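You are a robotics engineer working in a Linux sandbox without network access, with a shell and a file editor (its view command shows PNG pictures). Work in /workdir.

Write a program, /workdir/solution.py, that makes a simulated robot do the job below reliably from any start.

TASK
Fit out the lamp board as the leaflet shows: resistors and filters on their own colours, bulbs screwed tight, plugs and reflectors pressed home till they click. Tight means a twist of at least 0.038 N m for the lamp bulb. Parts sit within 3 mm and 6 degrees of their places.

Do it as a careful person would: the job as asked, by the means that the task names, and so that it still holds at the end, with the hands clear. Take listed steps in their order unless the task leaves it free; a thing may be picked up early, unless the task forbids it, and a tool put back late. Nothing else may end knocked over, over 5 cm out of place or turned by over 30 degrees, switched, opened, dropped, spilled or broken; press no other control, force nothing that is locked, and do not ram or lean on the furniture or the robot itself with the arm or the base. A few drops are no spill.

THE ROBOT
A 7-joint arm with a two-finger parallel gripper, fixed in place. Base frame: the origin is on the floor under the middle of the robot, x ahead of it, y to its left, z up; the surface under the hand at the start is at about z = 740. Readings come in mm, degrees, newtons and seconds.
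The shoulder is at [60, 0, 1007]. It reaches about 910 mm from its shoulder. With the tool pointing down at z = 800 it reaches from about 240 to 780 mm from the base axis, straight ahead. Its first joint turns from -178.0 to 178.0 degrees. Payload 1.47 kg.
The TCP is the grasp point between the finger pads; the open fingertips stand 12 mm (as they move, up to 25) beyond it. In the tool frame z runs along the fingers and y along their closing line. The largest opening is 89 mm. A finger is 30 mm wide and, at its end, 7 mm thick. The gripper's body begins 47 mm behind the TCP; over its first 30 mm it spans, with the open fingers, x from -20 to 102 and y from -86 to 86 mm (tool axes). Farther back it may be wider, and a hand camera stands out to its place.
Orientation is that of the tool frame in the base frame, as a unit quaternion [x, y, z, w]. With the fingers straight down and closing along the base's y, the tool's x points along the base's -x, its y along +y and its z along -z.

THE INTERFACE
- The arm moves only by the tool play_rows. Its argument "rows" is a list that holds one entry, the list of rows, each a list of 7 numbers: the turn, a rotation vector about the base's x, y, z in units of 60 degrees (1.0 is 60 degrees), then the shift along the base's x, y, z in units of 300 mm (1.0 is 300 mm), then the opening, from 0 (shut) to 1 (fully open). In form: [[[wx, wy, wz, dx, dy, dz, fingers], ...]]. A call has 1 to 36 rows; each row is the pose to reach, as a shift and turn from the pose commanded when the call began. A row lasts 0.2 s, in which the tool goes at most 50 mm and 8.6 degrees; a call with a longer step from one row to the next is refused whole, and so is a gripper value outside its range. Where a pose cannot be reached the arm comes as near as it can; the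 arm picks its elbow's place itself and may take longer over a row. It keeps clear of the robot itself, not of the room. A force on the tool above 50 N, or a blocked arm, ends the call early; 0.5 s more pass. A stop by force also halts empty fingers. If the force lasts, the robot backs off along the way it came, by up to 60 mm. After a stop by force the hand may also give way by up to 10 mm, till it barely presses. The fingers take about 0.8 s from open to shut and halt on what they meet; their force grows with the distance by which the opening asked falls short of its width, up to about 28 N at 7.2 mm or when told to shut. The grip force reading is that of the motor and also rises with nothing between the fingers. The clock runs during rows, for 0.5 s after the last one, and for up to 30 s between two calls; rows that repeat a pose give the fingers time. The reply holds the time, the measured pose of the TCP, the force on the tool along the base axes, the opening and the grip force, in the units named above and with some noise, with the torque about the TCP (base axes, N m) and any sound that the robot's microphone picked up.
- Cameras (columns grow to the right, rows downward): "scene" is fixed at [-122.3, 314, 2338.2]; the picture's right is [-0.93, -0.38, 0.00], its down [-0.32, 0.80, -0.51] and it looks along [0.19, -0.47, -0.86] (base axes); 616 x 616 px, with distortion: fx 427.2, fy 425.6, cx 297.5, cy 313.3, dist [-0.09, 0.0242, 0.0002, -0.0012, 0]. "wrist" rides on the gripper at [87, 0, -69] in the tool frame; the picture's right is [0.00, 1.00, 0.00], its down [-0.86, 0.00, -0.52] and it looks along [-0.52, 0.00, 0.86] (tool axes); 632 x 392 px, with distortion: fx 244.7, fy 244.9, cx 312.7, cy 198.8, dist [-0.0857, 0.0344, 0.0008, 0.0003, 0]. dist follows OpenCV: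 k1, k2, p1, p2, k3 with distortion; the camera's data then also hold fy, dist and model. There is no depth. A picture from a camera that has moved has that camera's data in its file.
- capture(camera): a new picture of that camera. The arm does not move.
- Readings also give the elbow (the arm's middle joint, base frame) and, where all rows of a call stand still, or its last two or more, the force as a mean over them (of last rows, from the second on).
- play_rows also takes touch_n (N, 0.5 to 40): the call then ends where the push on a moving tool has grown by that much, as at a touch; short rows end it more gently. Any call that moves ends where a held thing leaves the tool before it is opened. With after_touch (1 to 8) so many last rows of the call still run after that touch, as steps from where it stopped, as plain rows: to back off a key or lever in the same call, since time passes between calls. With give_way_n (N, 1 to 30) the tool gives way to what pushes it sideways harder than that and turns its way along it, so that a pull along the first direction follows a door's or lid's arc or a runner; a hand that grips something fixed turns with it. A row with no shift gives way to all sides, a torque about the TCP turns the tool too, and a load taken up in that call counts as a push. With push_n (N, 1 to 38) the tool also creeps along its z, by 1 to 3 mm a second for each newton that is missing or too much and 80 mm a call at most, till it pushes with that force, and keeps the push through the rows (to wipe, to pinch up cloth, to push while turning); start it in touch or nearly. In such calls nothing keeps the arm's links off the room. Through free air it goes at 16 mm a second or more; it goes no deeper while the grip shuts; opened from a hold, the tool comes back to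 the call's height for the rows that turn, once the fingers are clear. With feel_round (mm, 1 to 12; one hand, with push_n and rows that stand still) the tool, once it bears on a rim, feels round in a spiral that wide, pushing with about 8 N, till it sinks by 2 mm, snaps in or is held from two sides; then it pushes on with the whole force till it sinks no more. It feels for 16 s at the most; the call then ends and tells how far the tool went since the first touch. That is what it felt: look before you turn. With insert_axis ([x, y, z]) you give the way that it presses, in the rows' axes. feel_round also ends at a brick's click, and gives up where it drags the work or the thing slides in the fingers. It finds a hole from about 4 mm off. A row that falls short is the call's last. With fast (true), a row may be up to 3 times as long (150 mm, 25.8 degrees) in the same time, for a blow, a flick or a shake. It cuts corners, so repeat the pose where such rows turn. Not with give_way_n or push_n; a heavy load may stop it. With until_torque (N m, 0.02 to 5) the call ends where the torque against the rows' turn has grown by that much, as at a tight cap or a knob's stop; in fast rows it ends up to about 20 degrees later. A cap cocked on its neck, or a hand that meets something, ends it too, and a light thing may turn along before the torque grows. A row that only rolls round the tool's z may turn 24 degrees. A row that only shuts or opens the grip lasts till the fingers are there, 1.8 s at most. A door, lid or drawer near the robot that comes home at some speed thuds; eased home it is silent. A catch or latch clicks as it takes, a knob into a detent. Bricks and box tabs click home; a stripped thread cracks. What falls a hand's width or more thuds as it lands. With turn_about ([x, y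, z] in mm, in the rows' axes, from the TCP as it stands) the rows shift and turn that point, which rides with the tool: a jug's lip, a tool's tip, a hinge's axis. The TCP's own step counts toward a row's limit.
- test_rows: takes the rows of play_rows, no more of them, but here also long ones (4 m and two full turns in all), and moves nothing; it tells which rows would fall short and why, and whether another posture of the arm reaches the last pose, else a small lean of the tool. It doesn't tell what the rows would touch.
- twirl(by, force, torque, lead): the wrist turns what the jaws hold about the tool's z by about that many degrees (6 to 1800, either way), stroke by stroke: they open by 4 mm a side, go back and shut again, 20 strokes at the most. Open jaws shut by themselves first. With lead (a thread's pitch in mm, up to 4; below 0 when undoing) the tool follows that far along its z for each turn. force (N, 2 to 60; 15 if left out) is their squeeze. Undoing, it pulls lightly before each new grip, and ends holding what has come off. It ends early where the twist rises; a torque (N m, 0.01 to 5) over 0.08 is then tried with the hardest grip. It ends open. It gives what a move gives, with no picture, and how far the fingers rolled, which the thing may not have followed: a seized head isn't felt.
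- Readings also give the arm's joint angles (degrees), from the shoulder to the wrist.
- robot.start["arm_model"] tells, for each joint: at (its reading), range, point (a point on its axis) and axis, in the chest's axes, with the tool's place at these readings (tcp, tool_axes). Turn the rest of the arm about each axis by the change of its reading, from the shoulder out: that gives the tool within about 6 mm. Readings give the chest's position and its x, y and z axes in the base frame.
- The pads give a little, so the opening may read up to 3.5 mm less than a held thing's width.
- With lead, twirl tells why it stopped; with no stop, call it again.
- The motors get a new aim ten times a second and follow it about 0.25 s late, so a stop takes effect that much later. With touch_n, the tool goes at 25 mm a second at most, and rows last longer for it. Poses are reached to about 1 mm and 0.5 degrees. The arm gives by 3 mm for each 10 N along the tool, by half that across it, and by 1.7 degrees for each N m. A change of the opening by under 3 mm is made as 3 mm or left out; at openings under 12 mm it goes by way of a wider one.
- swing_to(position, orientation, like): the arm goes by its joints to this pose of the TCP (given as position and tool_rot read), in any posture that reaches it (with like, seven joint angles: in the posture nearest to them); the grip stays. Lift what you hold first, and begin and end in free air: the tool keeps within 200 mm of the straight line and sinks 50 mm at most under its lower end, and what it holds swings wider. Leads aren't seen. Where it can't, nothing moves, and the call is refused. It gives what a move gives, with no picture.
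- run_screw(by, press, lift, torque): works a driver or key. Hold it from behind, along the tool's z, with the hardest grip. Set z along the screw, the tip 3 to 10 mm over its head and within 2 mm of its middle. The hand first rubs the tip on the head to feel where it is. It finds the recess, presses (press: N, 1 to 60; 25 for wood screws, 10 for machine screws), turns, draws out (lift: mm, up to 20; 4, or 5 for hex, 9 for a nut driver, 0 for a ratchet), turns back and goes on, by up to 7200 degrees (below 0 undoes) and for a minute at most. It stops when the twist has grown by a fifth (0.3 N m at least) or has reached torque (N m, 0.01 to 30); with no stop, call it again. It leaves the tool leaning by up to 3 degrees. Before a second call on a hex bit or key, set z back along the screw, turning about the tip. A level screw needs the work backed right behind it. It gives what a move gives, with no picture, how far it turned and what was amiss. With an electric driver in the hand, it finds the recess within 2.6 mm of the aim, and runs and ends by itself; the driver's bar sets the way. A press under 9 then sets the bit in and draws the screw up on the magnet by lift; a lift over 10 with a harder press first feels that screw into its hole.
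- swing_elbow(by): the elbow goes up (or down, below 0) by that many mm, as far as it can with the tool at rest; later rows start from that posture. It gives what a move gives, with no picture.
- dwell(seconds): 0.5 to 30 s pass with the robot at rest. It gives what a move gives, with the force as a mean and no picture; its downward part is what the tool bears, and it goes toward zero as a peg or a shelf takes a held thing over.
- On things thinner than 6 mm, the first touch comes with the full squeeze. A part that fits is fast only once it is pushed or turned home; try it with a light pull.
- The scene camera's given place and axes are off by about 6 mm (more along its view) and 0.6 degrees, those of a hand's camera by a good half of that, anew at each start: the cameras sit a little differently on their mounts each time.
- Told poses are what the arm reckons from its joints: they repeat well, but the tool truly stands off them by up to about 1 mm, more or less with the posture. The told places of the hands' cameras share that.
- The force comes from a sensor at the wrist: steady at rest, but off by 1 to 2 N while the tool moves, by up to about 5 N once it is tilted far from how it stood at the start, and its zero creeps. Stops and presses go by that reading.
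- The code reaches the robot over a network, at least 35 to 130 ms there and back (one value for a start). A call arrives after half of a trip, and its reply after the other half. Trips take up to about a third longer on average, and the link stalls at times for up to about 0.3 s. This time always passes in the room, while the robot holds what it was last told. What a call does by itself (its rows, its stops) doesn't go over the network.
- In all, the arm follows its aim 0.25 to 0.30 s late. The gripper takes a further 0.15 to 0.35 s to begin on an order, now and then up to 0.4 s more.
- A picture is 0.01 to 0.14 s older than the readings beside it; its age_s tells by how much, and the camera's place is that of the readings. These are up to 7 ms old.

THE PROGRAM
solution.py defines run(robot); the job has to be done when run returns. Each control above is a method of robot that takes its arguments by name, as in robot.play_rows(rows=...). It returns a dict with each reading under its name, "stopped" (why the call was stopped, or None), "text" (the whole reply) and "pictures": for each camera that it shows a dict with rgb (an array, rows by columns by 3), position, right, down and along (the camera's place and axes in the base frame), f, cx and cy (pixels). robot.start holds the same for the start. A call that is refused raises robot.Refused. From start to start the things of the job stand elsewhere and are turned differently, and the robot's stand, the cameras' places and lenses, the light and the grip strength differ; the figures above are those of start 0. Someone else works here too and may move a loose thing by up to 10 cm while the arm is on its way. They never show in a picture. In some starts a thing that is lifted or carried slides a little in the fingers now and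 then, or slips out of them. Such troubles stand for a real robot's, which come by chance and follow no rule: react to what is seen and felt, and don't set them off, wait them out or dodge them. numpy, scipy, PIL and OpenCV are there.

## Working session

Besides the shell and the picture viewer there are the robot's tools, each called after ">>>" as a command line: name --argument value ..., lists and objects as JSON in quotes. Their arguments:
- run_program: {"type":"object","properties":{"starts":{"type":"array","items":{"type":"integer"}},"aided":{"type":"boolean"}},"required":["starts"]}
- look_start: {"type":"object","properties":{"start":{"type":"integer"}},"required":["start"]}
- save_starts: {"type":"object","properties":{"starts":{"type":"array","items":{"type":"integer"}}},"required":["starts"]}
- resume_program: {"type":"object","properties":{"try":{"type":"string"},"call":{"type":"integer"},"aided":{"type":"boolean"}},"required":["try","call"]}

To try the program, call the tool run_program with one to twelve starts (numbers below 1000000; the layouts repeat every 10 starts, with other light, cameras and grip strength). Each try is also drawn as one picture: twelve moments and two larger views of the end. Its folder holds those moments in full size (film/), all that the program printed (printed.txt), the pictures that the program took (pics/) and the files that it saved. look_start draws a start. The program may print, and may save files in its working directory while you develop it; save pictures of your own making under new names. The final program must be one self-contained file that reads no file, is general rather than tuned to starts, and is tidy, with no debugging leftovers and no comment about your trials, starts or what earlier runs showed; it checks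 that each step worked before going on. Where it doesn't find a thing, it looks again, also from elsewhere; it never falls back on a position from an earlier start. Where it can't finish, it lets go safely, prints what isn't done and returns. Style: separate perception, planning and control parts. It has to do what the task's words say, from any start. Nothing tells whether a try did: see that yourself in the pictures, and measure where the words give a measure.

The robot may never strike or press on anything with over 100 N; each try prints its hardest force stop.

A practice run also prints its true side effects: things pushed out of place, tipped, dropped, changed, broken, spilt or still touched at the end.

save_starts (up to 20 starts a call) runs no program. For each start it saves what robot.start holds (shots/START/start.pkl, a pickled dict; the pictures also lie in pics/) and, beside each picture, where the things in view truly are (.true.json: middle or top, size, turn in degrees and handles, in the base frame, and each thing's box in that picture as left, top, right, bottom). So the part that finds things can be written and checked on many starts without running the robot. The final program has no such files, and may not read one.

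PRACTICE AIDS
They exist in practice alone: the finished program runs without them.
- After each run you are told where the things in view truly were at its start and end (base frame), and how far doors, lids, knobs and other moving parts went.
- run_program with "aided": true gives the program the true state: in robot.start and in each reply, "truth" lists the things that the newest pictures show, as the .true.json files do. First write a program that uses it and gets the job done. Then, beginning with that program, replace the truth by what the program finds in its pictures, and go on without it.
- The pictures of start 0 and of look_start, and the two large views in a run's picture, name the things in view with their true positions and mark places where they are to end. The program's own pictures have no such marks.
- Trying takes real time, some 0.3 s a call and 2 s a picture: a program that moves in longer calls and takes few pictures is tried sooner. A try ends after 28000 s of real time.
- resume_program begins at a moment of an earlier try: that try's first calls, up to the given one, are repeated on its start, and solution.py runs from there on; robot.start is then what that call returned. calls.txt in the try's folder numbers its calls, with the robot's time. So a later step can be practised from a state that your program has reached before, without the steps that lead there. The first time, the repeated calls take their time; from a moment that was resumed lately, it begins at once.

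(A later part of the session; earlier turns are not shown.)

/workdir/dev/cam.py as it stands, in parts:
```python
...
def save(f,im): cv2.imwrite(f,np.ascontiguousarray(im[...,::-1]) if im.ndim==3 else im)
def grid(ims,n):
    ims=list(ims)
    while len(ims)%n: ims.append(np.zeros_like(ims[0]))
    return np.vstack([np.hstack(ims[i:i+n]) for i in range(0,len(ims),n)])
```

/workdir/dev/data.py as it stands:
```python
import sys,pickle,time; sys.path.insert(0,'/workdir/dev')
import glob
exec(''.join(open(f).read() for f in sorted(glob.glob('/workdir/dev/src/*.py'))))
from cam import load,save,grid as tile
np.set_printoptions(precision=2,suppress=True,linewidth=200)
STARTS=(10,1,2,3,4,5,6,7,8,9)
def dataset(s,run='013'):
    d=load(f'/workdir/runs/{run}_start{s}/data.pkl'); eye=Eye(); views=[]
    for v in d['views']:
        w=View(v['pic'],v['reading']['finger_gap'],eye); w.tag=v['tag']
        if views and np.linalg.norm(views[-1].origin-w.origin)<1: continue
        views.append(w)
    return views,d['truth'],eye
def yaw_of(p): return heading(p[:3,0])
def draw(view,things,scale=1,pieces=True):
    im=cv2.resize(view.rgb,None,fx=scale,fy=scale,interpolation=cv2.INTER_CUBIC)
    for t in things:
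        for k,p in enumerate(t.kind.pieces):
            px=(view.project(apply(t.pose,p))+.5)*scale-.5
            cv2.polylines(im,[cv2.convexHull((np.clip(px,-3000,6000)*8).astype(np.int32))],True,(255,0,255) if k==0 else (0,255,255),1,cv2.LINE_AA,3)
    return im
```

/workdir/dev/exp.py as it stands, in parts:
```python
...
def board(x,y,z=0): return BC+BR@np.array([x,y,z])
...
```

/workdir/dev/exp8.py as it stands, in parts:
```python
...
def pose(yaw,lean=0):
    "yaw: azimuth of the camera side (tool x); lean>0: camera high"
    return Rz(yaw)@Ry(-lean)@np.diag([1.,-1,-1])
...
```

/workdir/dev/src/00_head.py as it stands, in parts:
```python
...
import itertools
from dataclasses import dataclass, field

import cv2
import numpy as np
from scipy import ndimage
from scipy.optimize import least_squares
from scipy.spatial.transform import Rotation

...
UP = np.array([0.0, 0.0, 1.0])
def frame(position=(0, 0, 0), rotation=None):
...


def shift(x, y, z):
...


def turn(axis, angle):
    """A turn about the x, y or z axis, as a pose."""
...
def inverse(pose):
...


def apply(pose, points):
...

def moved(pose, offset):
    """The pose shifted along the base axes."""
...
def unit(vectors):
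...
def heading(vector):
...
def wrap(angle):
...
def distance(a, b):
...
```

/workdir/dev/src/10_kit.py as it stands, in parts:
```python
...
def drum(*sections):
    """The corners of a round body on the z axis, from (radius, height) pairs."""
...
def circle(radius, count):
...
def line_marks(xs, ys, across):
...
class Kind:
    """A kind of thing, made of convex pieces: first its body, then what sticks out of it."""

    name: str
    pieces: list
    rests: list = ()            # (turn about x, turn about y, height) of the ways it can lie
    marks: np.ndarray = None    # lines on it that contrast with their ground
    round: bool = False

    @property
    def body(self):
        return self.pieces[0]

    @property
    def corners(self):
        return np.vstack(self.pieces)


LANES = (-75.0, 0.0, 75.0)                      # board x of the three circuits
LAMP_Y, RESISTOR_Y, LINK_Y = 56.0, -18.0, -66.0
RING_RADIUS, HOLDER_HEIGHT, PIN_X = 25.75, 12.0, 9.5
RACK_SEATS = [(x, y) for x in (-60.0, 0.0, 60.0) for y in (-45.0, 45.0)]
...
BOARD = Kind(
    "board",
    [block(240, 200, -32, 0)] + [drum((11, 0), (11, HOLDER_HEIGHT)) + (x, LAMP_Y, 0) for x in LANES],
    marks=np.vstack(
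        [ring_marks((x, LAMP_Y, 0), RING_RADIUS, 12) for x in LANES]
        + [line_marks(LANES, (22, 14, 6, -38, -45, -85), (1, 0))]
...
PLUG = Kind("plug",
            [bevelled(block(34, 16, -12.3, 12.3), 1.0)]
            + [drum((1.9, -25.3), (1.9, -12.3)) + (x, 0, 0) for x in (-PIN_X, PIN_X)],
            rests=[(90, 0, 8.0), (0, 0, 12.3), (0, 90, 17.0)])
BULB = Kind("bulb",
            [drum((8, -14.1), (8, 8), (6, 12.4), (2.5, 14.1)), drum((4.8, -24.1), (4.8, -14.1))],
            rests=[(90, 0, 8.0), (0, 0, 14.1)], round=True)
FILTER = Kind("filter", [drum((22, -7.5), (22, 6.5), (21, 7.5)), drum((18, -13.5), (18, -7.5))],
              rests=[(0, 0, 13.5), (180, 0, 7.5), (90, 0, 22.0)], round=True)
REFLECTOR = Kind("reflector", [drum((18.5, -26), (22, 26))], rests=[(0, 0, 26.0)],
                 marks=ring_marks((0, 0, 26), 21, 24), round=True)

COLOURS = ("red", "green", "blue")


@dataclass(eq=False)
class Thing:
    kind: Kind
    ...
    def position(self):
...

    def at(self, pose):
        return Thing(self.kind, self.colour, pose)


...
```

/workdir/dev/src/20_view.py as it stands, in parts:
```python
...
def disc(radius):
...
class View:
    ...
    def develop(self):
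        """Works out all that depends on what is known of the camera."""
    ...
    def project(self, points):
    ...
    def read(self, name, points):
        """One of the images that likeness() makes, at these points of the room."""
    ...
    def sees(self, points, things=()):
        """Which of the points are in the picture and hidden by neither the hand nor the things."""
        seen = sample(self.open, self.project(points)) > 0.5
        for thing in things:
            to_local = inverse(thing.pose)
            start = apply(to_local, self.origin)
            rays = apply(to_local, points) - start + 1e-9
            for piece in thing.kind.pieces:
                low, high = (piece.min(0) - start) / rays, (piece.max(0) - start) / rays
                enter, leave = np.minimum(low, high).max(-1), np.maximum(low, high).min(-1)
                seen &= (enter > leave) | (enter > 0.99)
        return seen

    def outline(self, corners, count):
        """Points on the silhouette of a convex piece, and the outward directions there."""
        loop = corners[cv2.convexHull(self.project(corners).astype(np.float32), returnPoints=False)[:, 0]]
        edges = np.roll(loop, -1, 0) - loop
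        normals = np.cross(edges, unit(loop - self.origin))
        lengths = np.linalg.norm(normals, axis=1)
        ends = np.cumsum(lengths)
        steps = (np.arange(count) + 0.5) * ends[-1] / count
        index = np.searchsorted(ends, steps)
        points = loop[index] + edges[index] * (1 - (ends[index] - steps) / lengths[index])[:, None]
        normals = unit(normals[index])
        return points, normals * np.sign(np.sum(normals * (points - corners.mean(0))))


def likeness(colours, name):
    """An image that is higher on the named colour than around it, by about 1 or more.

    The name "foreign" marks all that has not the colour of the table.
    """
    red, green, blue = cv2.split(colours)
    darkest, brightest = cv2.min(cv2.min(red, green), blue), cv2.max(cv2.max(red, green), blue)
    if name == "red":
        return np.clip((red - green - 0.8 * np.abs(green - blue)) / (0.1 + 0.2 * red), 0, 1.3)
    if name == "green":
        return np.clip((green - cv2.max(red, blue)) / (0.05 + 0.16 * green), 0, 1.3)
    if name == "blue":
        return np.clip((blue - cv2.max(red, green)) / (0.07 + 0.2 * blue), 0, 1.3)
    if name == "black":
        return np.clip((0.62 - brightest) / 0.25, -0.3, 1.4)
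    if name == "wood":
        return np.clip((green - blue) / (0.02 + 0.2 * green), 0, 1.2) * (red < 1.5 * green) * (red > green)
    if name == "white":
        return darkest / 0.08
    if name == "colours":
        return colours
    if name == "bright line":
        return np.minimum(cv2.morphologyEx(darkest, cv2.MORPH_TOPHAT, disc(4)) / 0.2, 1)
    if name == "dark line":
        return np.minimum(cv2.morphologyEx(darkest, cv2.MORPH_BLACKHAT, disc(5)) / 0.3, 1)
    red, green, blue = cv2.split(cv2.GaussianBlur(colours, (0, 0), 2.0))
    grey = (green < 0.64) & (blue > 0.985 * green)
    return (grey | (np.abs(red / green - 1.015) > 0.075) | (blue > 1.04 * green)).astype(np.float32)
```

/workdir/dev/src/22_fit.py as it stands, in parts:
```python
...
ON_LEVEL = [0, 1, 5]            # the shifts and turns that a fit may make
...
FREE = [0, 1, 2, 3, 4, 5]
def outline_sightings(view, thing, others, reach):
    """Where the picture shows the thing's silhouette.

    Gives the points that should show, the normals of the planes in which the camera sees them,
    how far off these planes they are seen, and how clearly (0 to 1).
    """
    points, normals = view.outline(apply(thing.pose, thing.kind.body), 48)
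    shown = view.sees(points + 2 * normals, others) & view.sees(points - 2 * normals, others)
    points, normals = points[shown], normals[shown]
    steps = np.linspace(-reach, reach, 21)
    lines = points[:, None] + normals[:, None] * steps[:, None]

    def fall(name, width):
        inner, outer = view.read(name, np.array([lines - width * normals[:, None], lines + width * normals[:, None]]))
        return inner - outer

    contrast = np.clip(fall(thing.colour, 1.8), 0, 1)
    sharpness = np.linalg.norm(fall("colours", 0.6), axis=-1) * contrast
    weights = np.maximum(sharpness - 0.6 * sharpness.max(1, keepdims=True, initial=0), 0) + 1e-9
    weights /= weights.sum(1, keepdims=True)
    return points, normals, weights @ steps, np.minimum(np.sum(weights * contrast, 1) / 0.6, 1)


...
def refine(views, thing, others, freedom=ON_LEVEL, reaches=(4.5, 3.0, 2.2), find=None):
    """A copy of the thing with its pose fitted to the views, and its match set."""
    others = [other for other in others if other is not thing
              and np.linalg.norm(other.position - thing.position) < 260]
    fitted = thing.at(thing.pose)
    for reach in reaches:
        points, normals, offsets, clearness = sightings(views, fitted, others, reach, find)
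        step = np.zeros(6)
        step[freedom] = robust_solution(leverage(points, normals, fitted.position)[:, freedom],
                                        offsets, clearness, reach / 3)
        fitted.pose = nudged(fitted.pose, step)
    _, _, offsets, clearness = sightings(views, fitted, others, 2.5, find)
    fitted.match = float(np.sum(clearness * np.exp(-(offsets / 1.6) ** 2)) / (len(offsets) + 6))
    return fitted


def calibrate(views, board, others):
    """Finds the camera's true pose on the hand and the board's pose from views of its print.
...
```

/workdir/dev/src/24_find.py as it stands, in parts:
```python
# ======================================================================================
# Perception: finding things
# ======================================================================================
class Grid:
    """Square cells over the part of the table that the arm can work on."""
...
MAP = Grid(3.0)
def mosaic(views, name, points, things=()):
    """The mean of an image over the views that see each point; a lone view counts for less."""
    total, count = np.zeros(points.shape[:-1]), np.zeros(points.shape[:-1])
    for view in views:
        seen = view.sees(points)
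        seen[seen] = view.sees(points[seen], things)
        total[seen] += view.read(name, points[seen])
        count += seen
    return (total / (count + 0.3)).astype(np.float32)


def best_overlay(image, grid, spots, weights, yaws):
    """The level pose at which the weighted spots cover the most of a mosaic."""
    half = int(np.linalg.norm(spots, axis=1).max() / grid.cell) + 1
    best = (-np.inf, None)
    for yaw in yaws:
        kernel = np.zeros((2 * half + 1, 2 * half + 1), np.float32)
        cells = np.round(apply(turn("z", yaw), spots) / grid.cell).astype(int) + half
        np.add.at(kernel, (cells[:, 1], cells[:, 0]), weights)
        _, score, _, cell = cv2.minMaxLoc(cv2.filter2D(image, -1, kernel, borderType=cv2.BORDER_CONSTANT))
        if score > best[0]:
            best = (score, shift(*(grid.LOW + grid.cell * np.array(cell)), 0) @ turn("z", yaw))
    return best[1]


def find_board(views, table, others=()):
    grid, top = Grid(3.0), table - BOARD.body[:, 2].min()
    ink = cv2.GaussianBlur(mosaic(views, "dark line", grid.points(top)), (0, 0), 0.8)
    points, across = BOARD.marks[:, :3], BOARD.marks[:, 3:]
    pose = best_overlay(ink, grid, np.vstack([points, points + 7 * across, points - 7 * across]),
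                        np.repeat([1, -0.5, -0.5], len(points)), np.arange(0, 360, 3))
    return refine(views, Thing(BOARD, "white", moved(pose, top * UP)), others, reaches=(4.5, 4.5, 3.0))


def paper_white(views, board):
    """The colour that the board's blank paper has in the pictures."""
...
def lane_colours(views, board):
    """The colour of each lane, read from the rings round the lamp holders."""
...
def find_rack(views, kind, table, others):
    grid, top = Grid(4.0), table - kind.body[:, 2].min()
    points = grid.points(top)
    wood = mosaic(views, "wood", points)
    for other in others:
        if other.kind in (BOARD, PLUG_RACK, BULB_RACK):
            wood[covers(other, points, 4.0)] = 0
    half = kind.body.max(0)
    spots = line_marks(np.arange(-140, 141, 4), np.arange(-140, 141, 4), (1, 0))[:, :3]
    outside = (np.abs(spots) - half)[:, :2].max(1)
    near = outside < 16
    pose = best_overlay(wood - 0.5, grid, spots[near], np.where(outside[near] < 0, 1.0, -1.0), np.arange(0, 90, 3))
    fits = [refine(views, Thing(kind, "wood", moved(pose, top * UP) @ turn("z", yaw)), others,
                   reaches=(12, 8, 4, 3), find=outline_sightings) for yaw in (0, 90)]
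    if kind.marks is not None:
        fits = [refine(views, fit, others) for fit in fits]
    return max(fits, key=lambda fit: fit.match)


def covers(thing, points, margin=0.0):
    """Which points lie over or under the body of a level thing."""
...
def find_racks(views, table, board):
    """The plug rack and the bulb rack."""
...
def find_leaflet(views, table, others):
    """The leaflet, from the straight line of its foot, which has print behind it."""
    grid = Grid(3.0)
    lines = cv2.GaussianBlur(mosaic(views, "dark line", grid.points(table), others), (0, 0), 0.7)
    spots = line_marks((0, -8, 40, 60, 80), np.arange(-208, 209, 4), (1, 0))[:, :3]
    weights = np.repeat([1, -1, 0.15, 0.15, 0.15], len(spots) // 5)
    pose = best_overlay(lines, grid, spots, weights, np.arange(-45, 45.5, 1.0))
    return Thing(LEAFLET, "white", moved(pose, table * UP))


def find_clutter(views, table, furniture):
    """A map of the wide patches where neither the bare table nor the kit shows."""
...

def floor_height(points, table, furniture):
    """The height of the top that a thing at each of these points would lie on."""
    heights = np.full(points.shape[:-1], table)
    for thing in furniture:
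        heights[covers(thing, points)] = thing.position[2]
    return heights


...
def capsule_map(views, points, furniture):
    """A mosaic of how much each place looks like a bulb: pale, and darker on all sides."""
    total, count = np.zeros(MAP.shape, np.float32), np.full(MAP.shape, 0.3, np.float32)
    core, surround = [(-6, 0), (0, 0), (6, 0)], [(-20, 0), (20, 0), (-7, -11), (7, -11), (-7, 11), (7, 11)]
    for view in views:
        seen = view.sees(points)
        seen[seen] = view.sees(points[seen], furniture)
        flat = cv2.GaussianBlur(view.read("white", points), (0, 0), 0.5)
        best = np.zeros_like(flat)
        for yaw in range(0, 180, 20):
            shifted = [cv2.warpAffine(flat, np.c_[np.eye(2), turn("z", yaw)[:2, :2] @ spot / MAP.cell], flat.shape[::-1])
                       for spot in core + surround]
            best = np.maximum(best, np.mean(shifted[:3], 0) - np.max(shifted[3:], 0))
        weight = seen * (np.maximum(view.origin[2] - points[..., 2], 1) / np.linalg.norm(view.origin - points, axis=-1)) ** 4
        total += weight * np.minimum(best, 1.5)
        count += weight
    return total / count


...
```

View /workdir/dev/a.png

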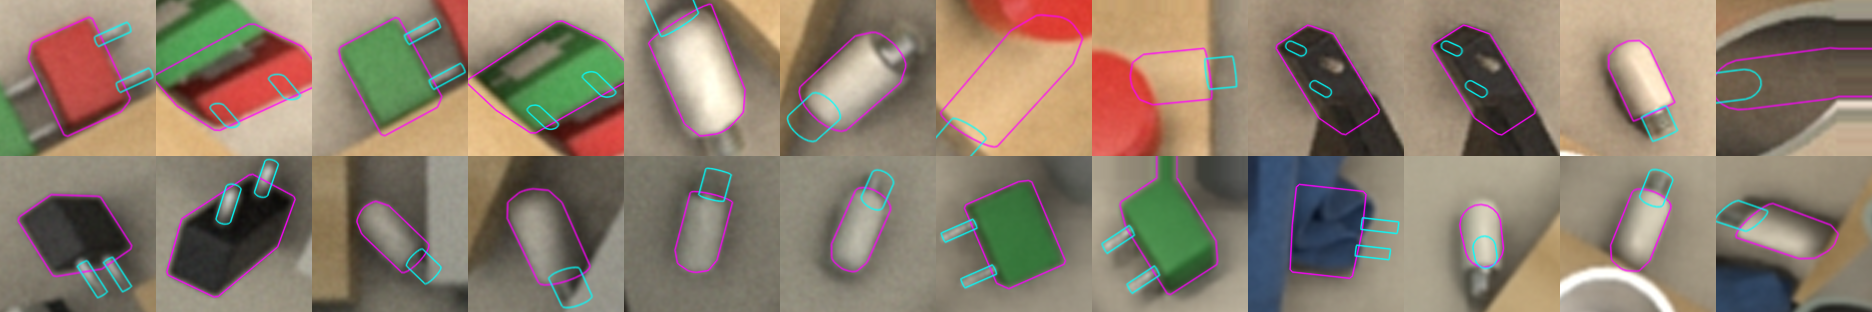

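```bash
cd /workdir/dev; python3 - <<'E'
s=open('src/00_head.py').read()
s=s.replace("from dataclasses import dataclass, field\n","from dataclasses import dataclass, field\nfrom functools import cached_property, lru_cache\n").replace("from scipy import ndimage\nfrom scipy.optimize import least_squares\n","")
open('src/00_head.py','w').write(s)

s=open('src/10_kit.py').read()
s=s.replace('''    @property
    def corners(self):
        return np.vstack(self.pieces)
''','''    @cached_property
    def corners(self):
        return np.vstack(self.pieces)

    @cached_property
    def boxes(self):
        """The middles and the half sizes of the boxes round the pieces."""
        return (np.array([(piece.max(0) + piece.min(0)) / 2 for piece in self.pieces]),
                np.array([np.ptp(piece, axis=0) / 2 for piece in self.pieces]))
''')
s=s.replace("[drum((8, -14.1), (8, 8), (6, 12.4), (2.5, 14.1)),","[drum((8, -14.1), (8, 7.5), (6.3, 11.5), (3, 14.1)),")
open('src/10_kit.py','w').write(s)

s=open('src/20_view.py').read()
a=s.index('        for thing in things:\n            to_local'); b=s.index('    def outline(')
s=s[:a]+'''        if not things:
            return seen
        middles = np.vstack([apply(thing.pose, thing.kind.boxes[0]) for thing in things]) - self.origin
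        halves = np.vstack([thing.kind.boxes[1] for thing in things])
        axes = np.array([thing.pose[:3, :3] for thing in things for _ in thing.kind.pieces])
        rays = points[seen] - self.origin
        grazing = np.sqrt(np.maximum(np.sum(middles ** 2 - halves ** 2, axis=1), 0))
        ray, box = np.nonzero(unit(rays) @ middles.T > grazing)
        way = np.einsum("ki,kij->kj", rays[ray], axes[box]) + 1e-9
        middle = np.einsum("ki,kij->kj", middles, axes)[box] / way
        half = np.abs(halves[box] / way)
        enter, leave = (middle - half).max(1), (middle + half).min(1)
        seen[seen] = np.bincount(ray[(enter < leave) & (enter < 0.99)], minlength=len(rays)) == 0
        return seen

'''+s[b:]
open('src/20_view.py','w').write(s)

s=open('src/22_fit.py').read()
s=s.replace('''    others = [other for other in others if other is not thing
              and np.linalg.norm(other.position - thing.position) < 260]
''','')
open('src/22_fit.py','w').write(s)

s=open('src/24_find.py').read()
s=s.replace('''        seen = view.sees(points)
        seen[seen] = view.sees(points[seen], things)
''','''        seen = view.sees(points, things)
''')
s=s[:s.index('def floor_height(')].rstrip()+'\n'
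s=s.replace("# Perception: finding things","# Perception: the board, the racks and the clutter")
s=s.replace('''    grid, top = Grid(3.0), table - BOARD.body[:, 2].min()
    ink = cv2.GaussianBlur(mosaic(views, "dark line", grid.points(top)), (0, 0), 0.8)''','''    top = table - BOARD.body[:, 2].min()
    ink = cv2.GaussianBlur(mosaic(views, "dark line", MAP.points(top)), (0, 0), 0.8)''').replace("best_overlay(ink, grid,","best_overlay(ink,")
s=s.replace('''    grid, top = Grid(4.0), table - kind.body[:, 2].min()
    points = grid.points(top)''','''    top = table - kind.body[:, 2].min()
    points = MAP.points(top)''').replace("best_overlay(wood - 0.5, grid,","best_overlay(wood - 0.5,").replace("np.arange(-140, 141, 4), np.arange(-140, 141, 4)","np.arange(-141, 142, 3), np.arange(-141, 142, 3)")
s=s.replace('''    grid = Grid(3.0)
    lines = cv2.GaussianBlur(mosaic(views, "dark line", grid.points(table)''','''    lines = cv2.GaussianBlur(mosaic(views, "dark line", MAP.points(table)''').replace("best_overlay(lines, grid,","best_overlay(lines,")
s=s.replace("def best_overlay(image, grid, spots","def best_overlay(image, spots").replace("grid.cell","MAP.cell").replace("grid.LOW","MAP.LOW")
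open('src/24_find.py','w').write(s)
E
cat > src/26_parts.py <<'E'


# ======================================================================================
# Perception: the parts
# ======================================================================================

KIT = ([(REFLECTOR, "white")] * 3 + [(kind, colour) for colour in COLOURS for kind in (FILTER, PLUG)]
       + [(PLUG, "black")] * 3 + [(BULB, "white")] * 3)
LEAST_MATCH = 0.33


@dataclass
class Scene:
    """All that is known of the table and what is on it."""

    table: float
    board: Thing
    lanes: tuple
    plug_rack: Thing
    bulb_rack: Thing
    leaflet: Thing
    clutter: np.ndarray
    parts: list = field(default_factory=list)

    @property
    def furniture(self):
        return [self.board, self.plug_rack, self.bulb_rack]

    def others(self, *left_out):
        return [thing for thing in self.furniture + self.parts if thing not in left_out]

    def floor(self, points):
        """The points on the tops under these points."""
        heights = np.full(points.shape[:-1], self.table)
        for thing in self.furniture:
            heights[covers(thing, points)] = thing.position[2]
        return np.concatenate([points[..., :2], heights[..., None]], -1)

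    def seats(self):
        """The poses of plugs that stand in the rack."""
        return [self.plug_rack.pose @ shift(x, y, PLUG.body[:, 2].max()) @ turn("z", 90) for x, y in RACK_SEATS]

    def sockets(self):
        """The poses of plugs that are home in the board."""
        return [self.board.pose @ shift(x, y, PLUG.body[:, 2].max()) @ turn("z", 90)
                for y in (RESISTOR_Y, LINK_Y) for x in LANES]

    def open_ground(self):
        """A map of where parts may lie."""
        points = MAP.points(self.table)
        return ((cv2.dilate(self.clutter.astype(np.uint8), disc(2)) == 0) & ~covers(self.leaflet, points, 3.0)
                & (points[..., 0] > 280) & (np.hypot(points[..., 0], points[..., 1]) < 920))


def best_views(views, point, others, count):
    """The views that show a point from nearest and steepest."""
    def coarseness(view):
        way = view.origin - point
        return np.linalg.norm(way) ** 3 / way[2] ** 2
    return sorted((view for view in views if view.sees(point[None], others)[0]), key=coarseness)[:count]


def best_shift(views, thing, others):
    """How well the thing's silhouette can be laid on edges by a small level shift, and that pose."""
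    shifts = line_marks(np.arange(-12, 13, 2), np.arange(-12, 13, 2), (1, 0))[:, :3]
    total, count = np.zeros(len(shifts)), 8
    for view in views:
        points, normals = view.outline(apply(thing.pose, thing.kind.body), 28)
        shown = view.sees(points, others)
        points, normals = points[shown] + shifts[:, None], 1.8 * normals[shown]
        inner, outer = view.read(thing.colour, np.array([points - normals, points + normals]))
        total += np.clip(inner - outer, -0.5, 0.9).sum(1)
        count += shown.sum()
    return total.max() / count, moved(thing.pose, shifts[total.argmax()])


def fullness(views, thing, others):
    """The share of the thing's silhouette that is filled with its colour."""
    filled = []
    for view in views:
        points, normals = view.outline(apply(thing.pose, thing.kind.body), 24)
        inner = np.vstack([thing.position + share * (points - thing.position) for share in (0.3, 0.55, 0.8)])
        inner = inner[view.sees(inner, others)]
        ground = np.median(view.read(thing.colour, points + 3 * normals))
        filled.extend(np.clip((view.read(thing.colour, inner) - ground) / 0.3, 0, 1) * (view.read("wood", inner) < 0.8))
    return float(np.mean(filled)) if filled else 0.0


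def fit_body(views, thing, others, freedom=ON_LEVEL, reaches=(4.5, 3.0, 2.2)):
    fitted = refine(views, thing, others, freedom, reaches)
    if thing.kind is not REFLECTOR:
        fitted.match *= fullness(views, fitted, others)
    return fitted


def tail_evidence(views, thing, others):
    """How clearly the pictures show a part's pins or screw where its pose puts them, 0 to 1."""
    total, count = 0.0, 6
    for view, piece in itertools.product(views, thing.kind.pieces[1:]):
        middle, radius = piece.mean(0), np.ptp(piece[:, 0]) / 2
        axis = apply(thing.pose, middle + np.linspace(-4, 3, 6)[:, None] * UP)
        body = cv2.convexHull(view.project(apply(thing.pose, thing.kind.body)).astype(np.float32))
        shown = view.sees(axis, others)
        shown &= [cv2.pointPolygonTest(body, pixel, True) < -1.5 for pixel in view.project(axis).tolist()]
        across = unit(np.cross(thing.pose[:3, 2], axis[0] - view.origin))
        profiles = view.read("white", axis[shown, None] + np.linspace(-1, 1, 9)[:, None] * (radius + 2.5) * across)
        total += np.minimum(np.abs(np.diff(profiles, 2)).mean(1) / 0.7, 1).sum()
        count += shown.sum()
    return total / count


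def fit_part(views, kind, colour, spot, scene, others):
    """The best pose of a part that lies near a spot."""
    spot = scene.floor(spot)
    views = best_views(views, spot + 14 * UP, others, 3)
    if not views:
        return Thing(kind, colour, frame(spot), 0.0)

    def best_of(about_x, about_y, height, span):
        poses = [shift(*spot + height * UP) @ turn("z", yaw) @ turn("x", about_x) @ turn("y", about_y)
                 for yaw in range(0, span, 15)]
        tries = [best_shift(views, Thing(kind, colour, pose), others) for pose in poses]
        return Thing(kind, colour, max(tries, key=lambda attempt: attempt[0])[1])

    fits = []
    for about_x, about_y, height in kind.rests:
        span = 180 if kind is PLUG else 360 if about_x == 90 else 1
        if kind is not BULB or about_x == 90 or spot[2] > scene.table:
            fits.append(fit_body(views, best_of(about_x, about_y, height, span), others))
    best = max(fits, key=lambda fit: fit.match)
    if len(views) > 1 and 0.15 < best.match < 0.62:
        starts = fits + ([best_of(45, 0, 14.4, 360)] if kind is PLUG else [])
        leaning = max((fit_body(views, start, others, FREE, (6, 5, 4, 3, 3, 2.2)) for start in starts),
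                      key=lambda fit: fit.match)
        lowest = apply(leaning.pose, kind.body)[:, 2].min()
        if leaning.match > max(best.match + 0.14, 0.5) and scene.table - 3 < lowest < spot[2] + 25:
            best = leaning
    return right_way_round(views, best, scene, others) if kind in (PLUG, BULB) else best


def right_way_round(views, part, scene, others):
    """The part with its pins or screw at the end where they truly are."""
    flipped = part.at(part.pose @ turn("x", 180), part.match)
    if part.tilt < 15:
        in_holes = part.kind is BULB or any(distance(part.pose, seat) < 9 for seat in scene.seats() + scene.sockets())
        return part if in_holes else flipped
    if part.kind is BULB:
        flipped = fit_body(views, flipped, others)
    ev=[tail_evidence(views, fit, others) + fit.match for fit in (part,flipped)]; part.ev=flipped.ev=sorted(ev)
    return max((part, flipped), key=lambda fit: tail_evidence(views, fit, others) + fit.match)


def capsule_map(views, points, others):
    """A mosaic of how much each place looks like a bulb: pale, and darker on all sides."""
    total, count = np.zeros(MAP.shape, np.float32), np.full(MAP.shape, 0.3, np.float32)
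    core, surround = [(-6, 0), (0, 0), (6, 0)], [(-20, 0), (20, 0), (-7, -11), (7, -11), (-7, 11), (7, 11)]
    for view in views:
        flat = cv2.GaussianBlur(view.read("white", points), (0, 0), 0.5)
        best = np.zeros_like(flat)
        for yaw in range(0, 180, 20):
            shifted = [cv2.warpAffine(flat, np.c_[np.eye(2), turn("z", yaw)[:2, :2] @ spot / MAP.cell], MAP.shape[::-1])
                       for spot in core + surround]
            best = np.maximum(best, np.mean(shifted[:3], 0) - np.max(shifted[3:], 0))
        weight = view.sees(points, others) * unit(view.origin - points)[..., 2] ** 4
        total += weight * np.minimum(best, 1.5) * (view.read("wood", points) < 0.8)
        count += weight
    return total / count


def likely_spots(views, kind, colour, scene, others, ground):
    """The places on the ground where the views show something of a part's look."""
    floor = scene.floor(MAP.points(0))
    if kind is REFLECTOR:
        ring = cv2.circle(np.zeros((21, 21), np.float32), (10, 10), 7, 1.0)
        image = cv2.filter2D(mosaic(views, "bright line", floor + 52 * UP), -1, ring / ring.sum()) / 0.18
    elif kind is BULB:
        image = cv2.GaussianBlur(capsule_map(views, floor + 11 * UP, others), (0, 0), 0.7) / 0.25
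    else:
        image = np.clip(mosaic(views, colour, floor + 11 * UP, others), 0, 1)
        image = cv2.GaussianBlur(image, (0, 0), 4.0 if kind is FILTER else 2.0) / 0.45
    image *= ground
    found = (image >= cv2.dilate(image, disc(4))) & (image > 1)
    return floor[found][np.argsort(-image[found])[:9]]


def overlap(a, b):
    """Whether two parts are too near each other to be two things."""
    return distance(a.pose, b.pose) < 0.9 * (a.kind.boxes[1][0].min() + b.kind.boxes[1][0].min()) or any(
        np.all(np.abs(apply(inverse(p.pose), q.position)) < p.kind.boxes[1][0] + 2) for p, q in ((a, b), (b, a)))


def find_parts(views, wanted, scene, others, ground):
    """As many of the wanted (kind, colour) parts as the views show on the ground."""
    wanted, found = list(wanted), []
    for colour, is_reflector in dict.fromkeys((colour, kind is REFLECTOR) for kind, colour in wanted):
        fits = []
        for kind in dict.fromkeys(k for k, c in wanted if c == colour and (k is REFLECTOR) == is_reflector):
            for spot in likely_spots(views, kind, colour, scene, others + found, ground):
                if is_reflector:
                    fits.append(refine(views, Thing(kind, colour, shift(*spot + 26 * UP)), others))
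                else:
                    fits.append(fit_part(views, kind, colour, spot, scene, others + found))
        for fit in sorted(fits, key=lambda fit: -fit.match):
            parts = [thing for thing in others + found if thing not in scene.furniture]
            if fit.match > LEAST_MATCH and (fit.kind, colour) in wanted and not any(overlap(fit, part) for part in parts):
                wanted.remove((fit.kind, colour))
                found.append(fit)
    return found
E
python3 - <<'E'
s=open('/workdir/dev/src/10_kit.py').read()
s=s.replace('''    def at(self, pose):
        return Thing(self.kind, self.colour, pose)''','''    def at(self, pose, match=1.0):
        return Thing(self.kind, self.colour, pose, match)''')
open('/workdir/dev/src/10_kit.py','w').write(s)
E
cat > p3.py <<'E'
from data import *
def setup(s,run='013'):
    views,truth,eye=dataset(s,run)
    sv=[v for v in views if v.tag=='survey']; bv=[v for v in views if v.tag=='board']
    b=find_board(sv,740.); eye.white=paper_white(sv+bv,b); calibrate(sv+bv,b,[])
    for v in views: v.develop()
    pr,br=find_racks(sv+bv,740.,b); fur=[b,pr,br]; lf=find_leaflet(sv+bv,740.,fur)
    sc=Scene(740.,b,lane_colours(bv,b),pr,br,lf,find_clutter(sv+bv,740.,fur+[lf]))
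    return views,truth,sv+bv,sc
NAMES={REFLECTOR:lambda c:'reflector tube',FILTER:lambda c:c+' filter',BULB:lambda c:'lamp bulb',PLUG:lambda c:'link plug' if c=='black' else c+' resistor plug'}
def judge(f,truth):
    r=min((t for t in truth if t['name']==NAMES[f.kind](f.colour)),key=lambda t:np.linalg.norm(f.position[:2]-t['centre'][:2]))
    c=apply(f.pose,(f.kind.corners.min(0)+f.kind.corners.max(0))/2); e=np.linalg.norm(c-r['centre'])
    ye=wrap(heading(-f.pose[:3,2])-r['yaw']) if abs(f.tilt-90)<1 else 0
    bad=e>4.5 or abs(ye)>8 or abs(f.tilt-r['tilt'])>6 or f.match<.45
    return bad,f"{f.colour[:3]}{f.kind.name[:4]} m{f.match:.2f} d{np.diff(getattr(f,'ev',[0,0]))[0]:.2f} "+(f"e{e:.1f} y{ye:.0f} t{f.tilt:.0f}/{r['tilt']}" if e<25 else f'FALSE{f.position[:2].round()}')
def crop(v,f,k=3): return cv2.getRectSubPix(draw(v,[f],k),(156,156),tuple(map(float,v.project(f.position)*k+1)))
if __name__=='__main__':
  ims=[]
  for s in (list(map(int,sys.argv[1:])) or STARTS):
    t0=time.time(); views,truth,vs,sc=setup(s); t1=time.time()
    sc.parts=find_parts(vs,KIT,sc,sc.furniture,sc.open_ground()); print('==',s,len(sc.parts),f'{t1-t0:.1f}s {time.time()-t1:.1f}s',' | '.join(judge(f,truth)[1] for f in sc.parts if judge(f,truth)[0]))
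    out=[];D=[];M=[]
    for f in list(sc.parts):
        cv=[v for v in views if v.tag[0]=='part' and np.linalg.norm(f.position[:2]-v.tag[2][:2])<14]
        if cv:
            g=fit_part(cv,f.kind,f.colour,f.position,sc,sc.others(f)); bad,txt=judge(g,truth); D.append(np.diff(getattr(g,'ev',[0,9]))[0]); M.append(g.match)
            if bad: out.append(txt); ims+=[crop(v,g) for v in cv]
    print('   close:',len(M),f'min m {min(M):.2f} d',np.sort(D)[:3],' | '.join(out))
  save('a.png',tile(ims[:96],12))
E
python3 p3.py
```

```text
== 10 15 3.5s 6.8s redplug m0.65 d0.09 e13.8 y0 t123/90 | greplug m0.75 d0.59 e0.8 y14 t90/90 | blufilt m0.76 d0.00 e1.2 y0 t9/0
   close: 9 min m 0.63 d [0.01 0.17 0.18] greplug m0.76 d0.64 e0.4 y14 t90/90 | whibulb m0.73 d0.01 e8.2 y179 t90/90
== 1 15 3.7s 7.4s 
   close: 9 min m 0.50 d [0.3  0.45 0.45] 
== 2 15 3.7s 6.7s blaplug m0.72 d0.53 e0.5 y11 t90/90
   close: 9 min m 0.69 d [0.48 0.5  0.53] blaplug m0.69 d0.53 e0.3 y10 t90/90
== 3 15 3.8s 6.8s 
   close: 9 min m 0.67 d [0.03 0.28 0.45] 
== 4 15 3.3s 6.9s blufilt m0.77 d0.00 e1.4 y0 t8/0 | whibulb m0.42 d0.00 e0.8 y0 t0/0
   close: 9 min m 0.52 d [0.5  0.55 0.59] 
== 5 15 3.5s 7.0s 
   close: 9 min m 0.63 d [0.38 0.44 0.5 ] 
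== 6 15 3.3s 6.4s redfilt m0.71 d0.00 e2.2 y0 t180/0 | whibulb m0.42 d0.10 e0.5 y-3 t90/90
   close: 9 min m 0.61 d [0.43 0.46 0.49] 
== 7 15 3.2s 7.4s whibulb m0.54 d0.19 e6.0 y0 t59/90
   close: 9 min m 0.59 d [0.43 0.44 0.45] 
== 8 15 3.4s 6.9s redfilt m0.75 d0.00 e2.8 y0 t180/0 | blufilt m0.76 d0.00 e5.0 y0 t171/0 | blaplug m0.75 d0.60 e2.7 y90 t90/90 | whibulb m0.61 d0.22 e2.6 y90 t90/90
   close: 9 min m 0.62 d [0.27 0.3  0.35] blaplug m0.83 d0.61 e2.7 y91 t90/90 | whibulb m0.67 d0.30 e2.6 y93 t90/90
== 9 15 3.3s 6.9s redfilt m0.71 d0.00 e3.2 y0 t180/0 | greplug m0.82 d0.64 e1.6 y52 t90/90 | blaplug m0.58 d0.00 FALSE[801. 388.] | whibulb m0.59 d0.71 FALSE[542.  56.]
   close: 7 min m 0.55 d [0.3  0.46 0.49] greplug m0.55 d0.49 e1.6 y52 t90/90
```

View /workdir/dev/a.png

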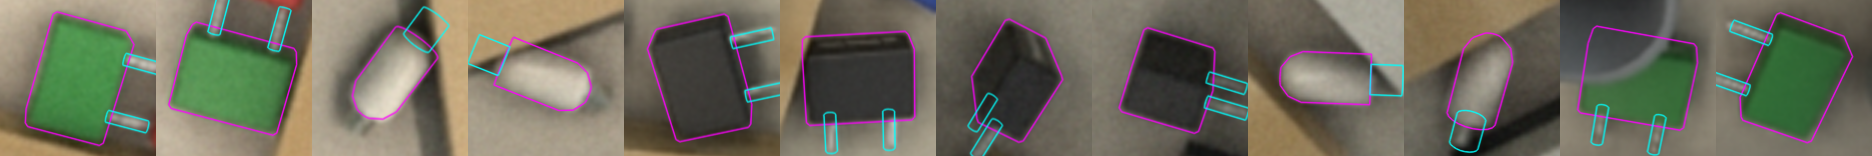

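```bash
cd /workdir/dev
cat > p5.py <<'E'
from p3 import *
from scipy.optimize import minimize
ims=[]; sets=[]
for s in (9,1,3):
    views,truth,vs,sc=setup(s)
    sc.parts=find_parts(vs,KIT[:9],sc,sc.furniture,sc.open_ground())
    for f in sc.parts:
        if f.kind is FILTER:
            f.pose=shift(*f.position[:2],772.5); sets.append((f,best_views(views,f.position,sc.others(f),8),sc.others(f)))
    if s==9:
        c=np.array([539,-143,754.]); cv=[v for v in views if v.tag[0]=='part' and np.linalg.norm(c[:2]-v.tag[2][:2])<14]
        for V in (vs,cv):
            g=fit_part(V,PLUG,'black',c,sc,sc.others()); print(judge(g,truth)); ims+=[crop(v,g) for v in best_views(V,c+5*UP,sc.furniture,3)]
        g=fit_part(vs,BULB,'white',np.array([542,56,772.]),sc,sc.others()); ims+=[crop(v,g) for v in best_views(vs,g.position,[],2)]
    if s==1:
        f=[f for f in sc.parts if f.kind is FILTER][0]
        for v in sorted((v for v in views if v.sees(f.position[None],sc.others(f))[0]),key=lambda v:unit(v.origin-f.position)[2])[:5]: ims.append(crop(v,f))
def cost(x):
    k=Kind('f',[drum((x[0],x[1]),(x[2],x[3]))]); m=[]
    for f,V,o in sets: m.append(refine(V,Thing(k,f.colour,f.pose),o,reaches=(2.5,)).match)
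    return -np.mean(m)
r=minimize(cost,[22,-7.5,22,7.5],method='Nelder-Mead',options=dict(initial_simplex=np.array([22,-7.5,22,7.5])+np.vstack([np.zeros(4),-np.diag([1,2,1,2])]),maxfev=80)); print(r.x,r.fun,cost([22,-7.5,22,7.5]))
save('a.png',tile(ims,12))
E
python3 p5.py
```

```text
(np.True_, 'blaplug m0.33 d0.06 e6.3 y160 t90/43')
(np.True_, 'blaplug m0.34 d0.00 e7.7 y0 t180/43')
[20.88 -8.92 21.95  4.03] -0.9015936423290847 -0.6533176461014566
```

View /workdir/dev/a.png

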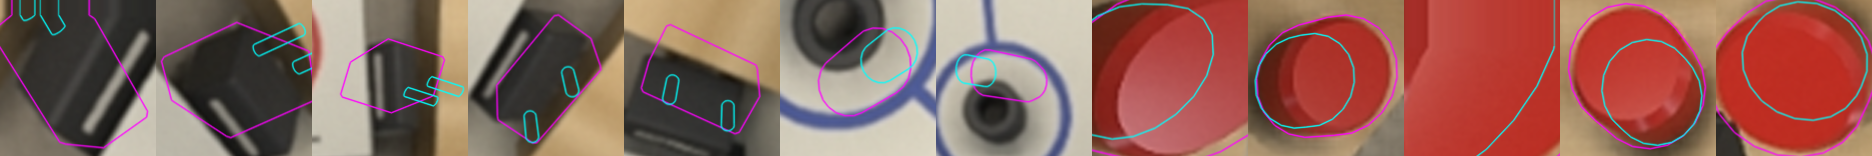

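```bash
cd /workdir/dev; python3 - <<'E'
s=open('src/10_kit.py').read()
s=s.replace("[drum((22, -7.5), (22, 6.5), (21, 7.5)), drum((18, -13.5), (18, -7.5))]","[drum((21.5, -8), (22, 4), (18.5, 7.5)), drum((18, -13.5), (18, -8))]")
open('src/10_kit.py','w').write(s)

s=open('src/20_view.py').read()
s=s.replace('''        return np.clip((0.62 - brightest) / 0.25, -0.3, 1.4)''','''        return np.clip((0.62 - brightest - 2 * np.maximum(blue - red - 0.04, 0)) / 0.25, -0.3, 1.4)''')
s=s.replace('''    def outline(''','''    def sees_plainly(self, points, things):
        """Like sees(), but leaves out what lies against the board's print, holders or dark sides."""
        seen = self.sees(points, things)
        for board in (thing for thing in things if thing.kind is BOARD):
            start, ends = apply(inverse(board.pose), self.origin), apply(inverse(board.pose), points)
            top, foot = (start + (ends - start) * (level - start[2]) / (ends - start)[..., 2:] for level in (0, -32))
            on_top, on_foot = (np.all(np.abs(spots[..., :2]) < BOARD.body.max(0)[:2] + margin, axis=-1)
                               for spots, margin in ((top, -1), (foot, 2)))
            seen &= ~np.where(on_top, is_printed(top), on_foot)
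        return seen

    def outline(''')
open('src/20_view.py','w').write(s)

s=open('src/10_kit.py').read()
s=s.replace('''COLOURS = (''','''COLOURS = (''')
s=s.replace('''@dataclass(eq=False)
class Thing:''','''def is_printed(points):
    """Which points of the board's top, in its frame, are on or close by its lines and holders."""
    x, y = np.abs(points[..., :1] - LANES).min(-1), points[..., 1]
    radius = np.hypot(x, y - LAMP_Y)
    return ((radius < 15) | (np.abs(radius - RING_RADIUS) < 3.5) | (x < 3.5) | (np.abs(np.abs(y) - 92) < 3)
            | (np.abs(x - 13) < 3.5) & (np.abs(y - RESISTOR_Y) < 18))


@dataclass(eq=False)
class Thing:''')
open('src/10_kit.py','w').write(s)

s=open('src/22_fit.py').read()
s=s.replace("    shown = view.sees(points + 2 * normals, others) & view.sees(points - 2 * normals, others)\n","    shown = view.sees_plainly(points + 2 * normals, others) & view.sees(points - 2 * normals, others)\n")
s=s.replace("/ (len(offsets) + 6))","/ max(len(offsets) + 4, 24))")
open('src/22_fit.py','w').write(s)

s=open('src/24_find.py').read()
s=s.replace("        seen = view.sees(points, things)\n","        seen = view.sees_plainly(points, things)\n")
open('src/24_find.py','w').write(s)

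s=open('src/26_parts.py').read()
s=s.replace("disc(2)) == 0)","disc(4)) == 0)")
s=s.replace('''        shown = view.sees(points, others)
        points, normals = points[shown] + shifts[:, None], 1.8 * normals[shown]
        inner, outer = view.read(thing.colour, np.array([points - normals, points + normals]))
        total += np.clip(inner - outer, -0.5, 0.9).sum(1)
        count += shown.sum()
    return total.max() / count, moved(thing.pose, shifts[total.argmax()])''','''        points = points + shifts[:, None]
        shown = view.sees_plainly(points + 1.8 * normals, others)
        inner, outer = view.read(thing.colour, np.array([points - 1.8 * normals, points + 1.8 * normals]))
        total += np.sum(np.clip(inner - outer, -0.5, 0.9) * shown, axis=1)
        count += shown.sum(1)
    scores = total / count
    return scores.max(), moved(thing.pose, shifts[scores.argmax()])''').replace("np.zeros(len(shifts)), 8\n","np.zeros(len(shifts)), 5 * len(views)\n").replace("np.arange(-12, 13, 2), np.arange(-12, 13, 2)","np.arange(-10, 11, 2.5), np.arange(-10, 11, 2.5)")
a=s.index('    def best_of('); b=s.index('def right_way_round')
s=s[:a]+'''    def best_of(about_x, about_y, height=None):
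        rest = turn("x", about_x) @ turn("y", about_y)
        height = height or -apply(rest, kind.corners)[:, 2].min()
        span = 1 if kind.round and about_x % 180 == 0 else 180 if kind is PLUG and about_x % 90 == 0 else 360
        tries = [best_shift(views, Thing(kind, colour, shift(*spot + height * UP) @ turn("z", yaw) @ rest), others)
                 for yaw in range(0, span, 15)]
        return Thing(kind, colour, max(tries, key=lambda attempt: attempt[0])[1])

    def is_propped(fit):
        corners = apply(fit.pose, kind.corners)
        return ((corners - scene.floor(corners))[:, 2].min() > -5 and corners[:, 2].min() < spot[2] + 5
                and any(covers(other, corners, 5.0).any() for other in others))

    fits = [fit_body(views, best_of(*rest), others) for rest in kind.rests
            if kind is not BULB or rest[0] == 90 or spot[2] > scene.table]
    best = max(fits, key=lambda fit: fit.match + 0.1 * (kind is FILTER and fit.tilt < 1))
    if may_lean and kind in (PLUG, BULB) and len(views) > 1 and best.match < 0.55:
        starts = fits + [best_of(tilt, 0) for tilt in (35, 60, 120, 145) if kind is PLUG]
        leaning = [fit_body(views, start, others, FREE, (6, 5, 4, 3, 3, 2.2)) for start in starts]
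        best = max([best] + [fit for fit in leaning if fit.match > best.match + 0.12 and is_propped(fit)],
                   key=lambda fit: fit.match)
    return right_way_round(views, best, scene, others) if kind in (PLUG, BULB) else best


'''+s[b:]
s=s.replace("def fit_part(views, kind, colour, spot, scene, others):","def fit_part(views, kind, colour, spot, scene, others, may_lean=True):")
s=s.replace("spot, scene, others + found))","spot, scene, others + found, may_lean=False))")
s=s.replace("weight = view.sees(points, others) *","weight = view.sees_plainly(points, others) *")
open('src/26_parts.py','w').write(s)
E
python3 p3.py
```

```text
== 10 15 3.1s 7.9s redplug m0.48 d0.01 e13.5 y-180 t90/90 | greplug m0.76 d0.59 e0.8 y14 t90/90
   close: 9 min m 0.64 d [0.05 0.18 0.18] greplug m0.78 d0.71 e0.5 y14 t90/90 | whibulb m0.75 d0.05 e8.1 y179 t90/90
== 1 15 3.3s 8.1s 
   close: 9 min m 0.51 d [0.29 0.45 0.47] 
== 2 15 2.5s 6.0s blaplug m0.73 d0.52 e0.5 y11 t90/90
   close: 9 min m 0.71 d [0.48 0.5  0.53] blaplug m0.71 d0.53 e0.3 y10 t90/90
== 3 15 2.6s 7.2s 
   close: 9 min m 0.68 d [0.03 0.28 0.45] 
== 4 15 2.5s 6.4s whibulb m0.43 d0.00 e0.8 y0 t0/0
   close: 9 min m 0.53 d [0.5  0.55 0.6 ] 
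== 5 15 2.4s 6.6s 
   close: 9 min m 0.64 d [0.39 0.44 0.51] 
== 6 15 2.8s 7.9s whibulb m0.69 d0.41 FALSE[746. 228.]
   close: 8 min m 0.62 d [0.43 0.46 0.52] 
== 7 15 3.3s 8.5s whibulb m0.41 d0.15 e0.8 y-5 t90/90
   close: 9 min m 0.60 d [0.43 0.44 0.45] 
== 8 15 3.1s 8.2s blaplug m0.76 d0.59 e2.7 y90 t90/90 | whibulb m0.61 d0.22 e2.9 y91 t90/90
   close: 9 min m 0.63 d [0.27 0.28 0.34] blaplug m0.85 d0.60 e2.6 y91 t90/90 | whibulb m0.69 d0.28 e2.9 y94 t90/90
== 9 15 3.2s 7.8s greplug m0.84 d0.64 e1.6 y52 t90/90 | blaplug m0.34 d0.06 e7.1 y165 t90/43 | whibulb m0.49 d0.35 e4.7 y7 t90/90
   close: 9 min m 0.39 d [0.3  0.39 0.46] greplug m0.56 d0.49 e1.6 y52 t90/90 | blaplug m0.39 d0.00 e7.7 y0 t180/43
```

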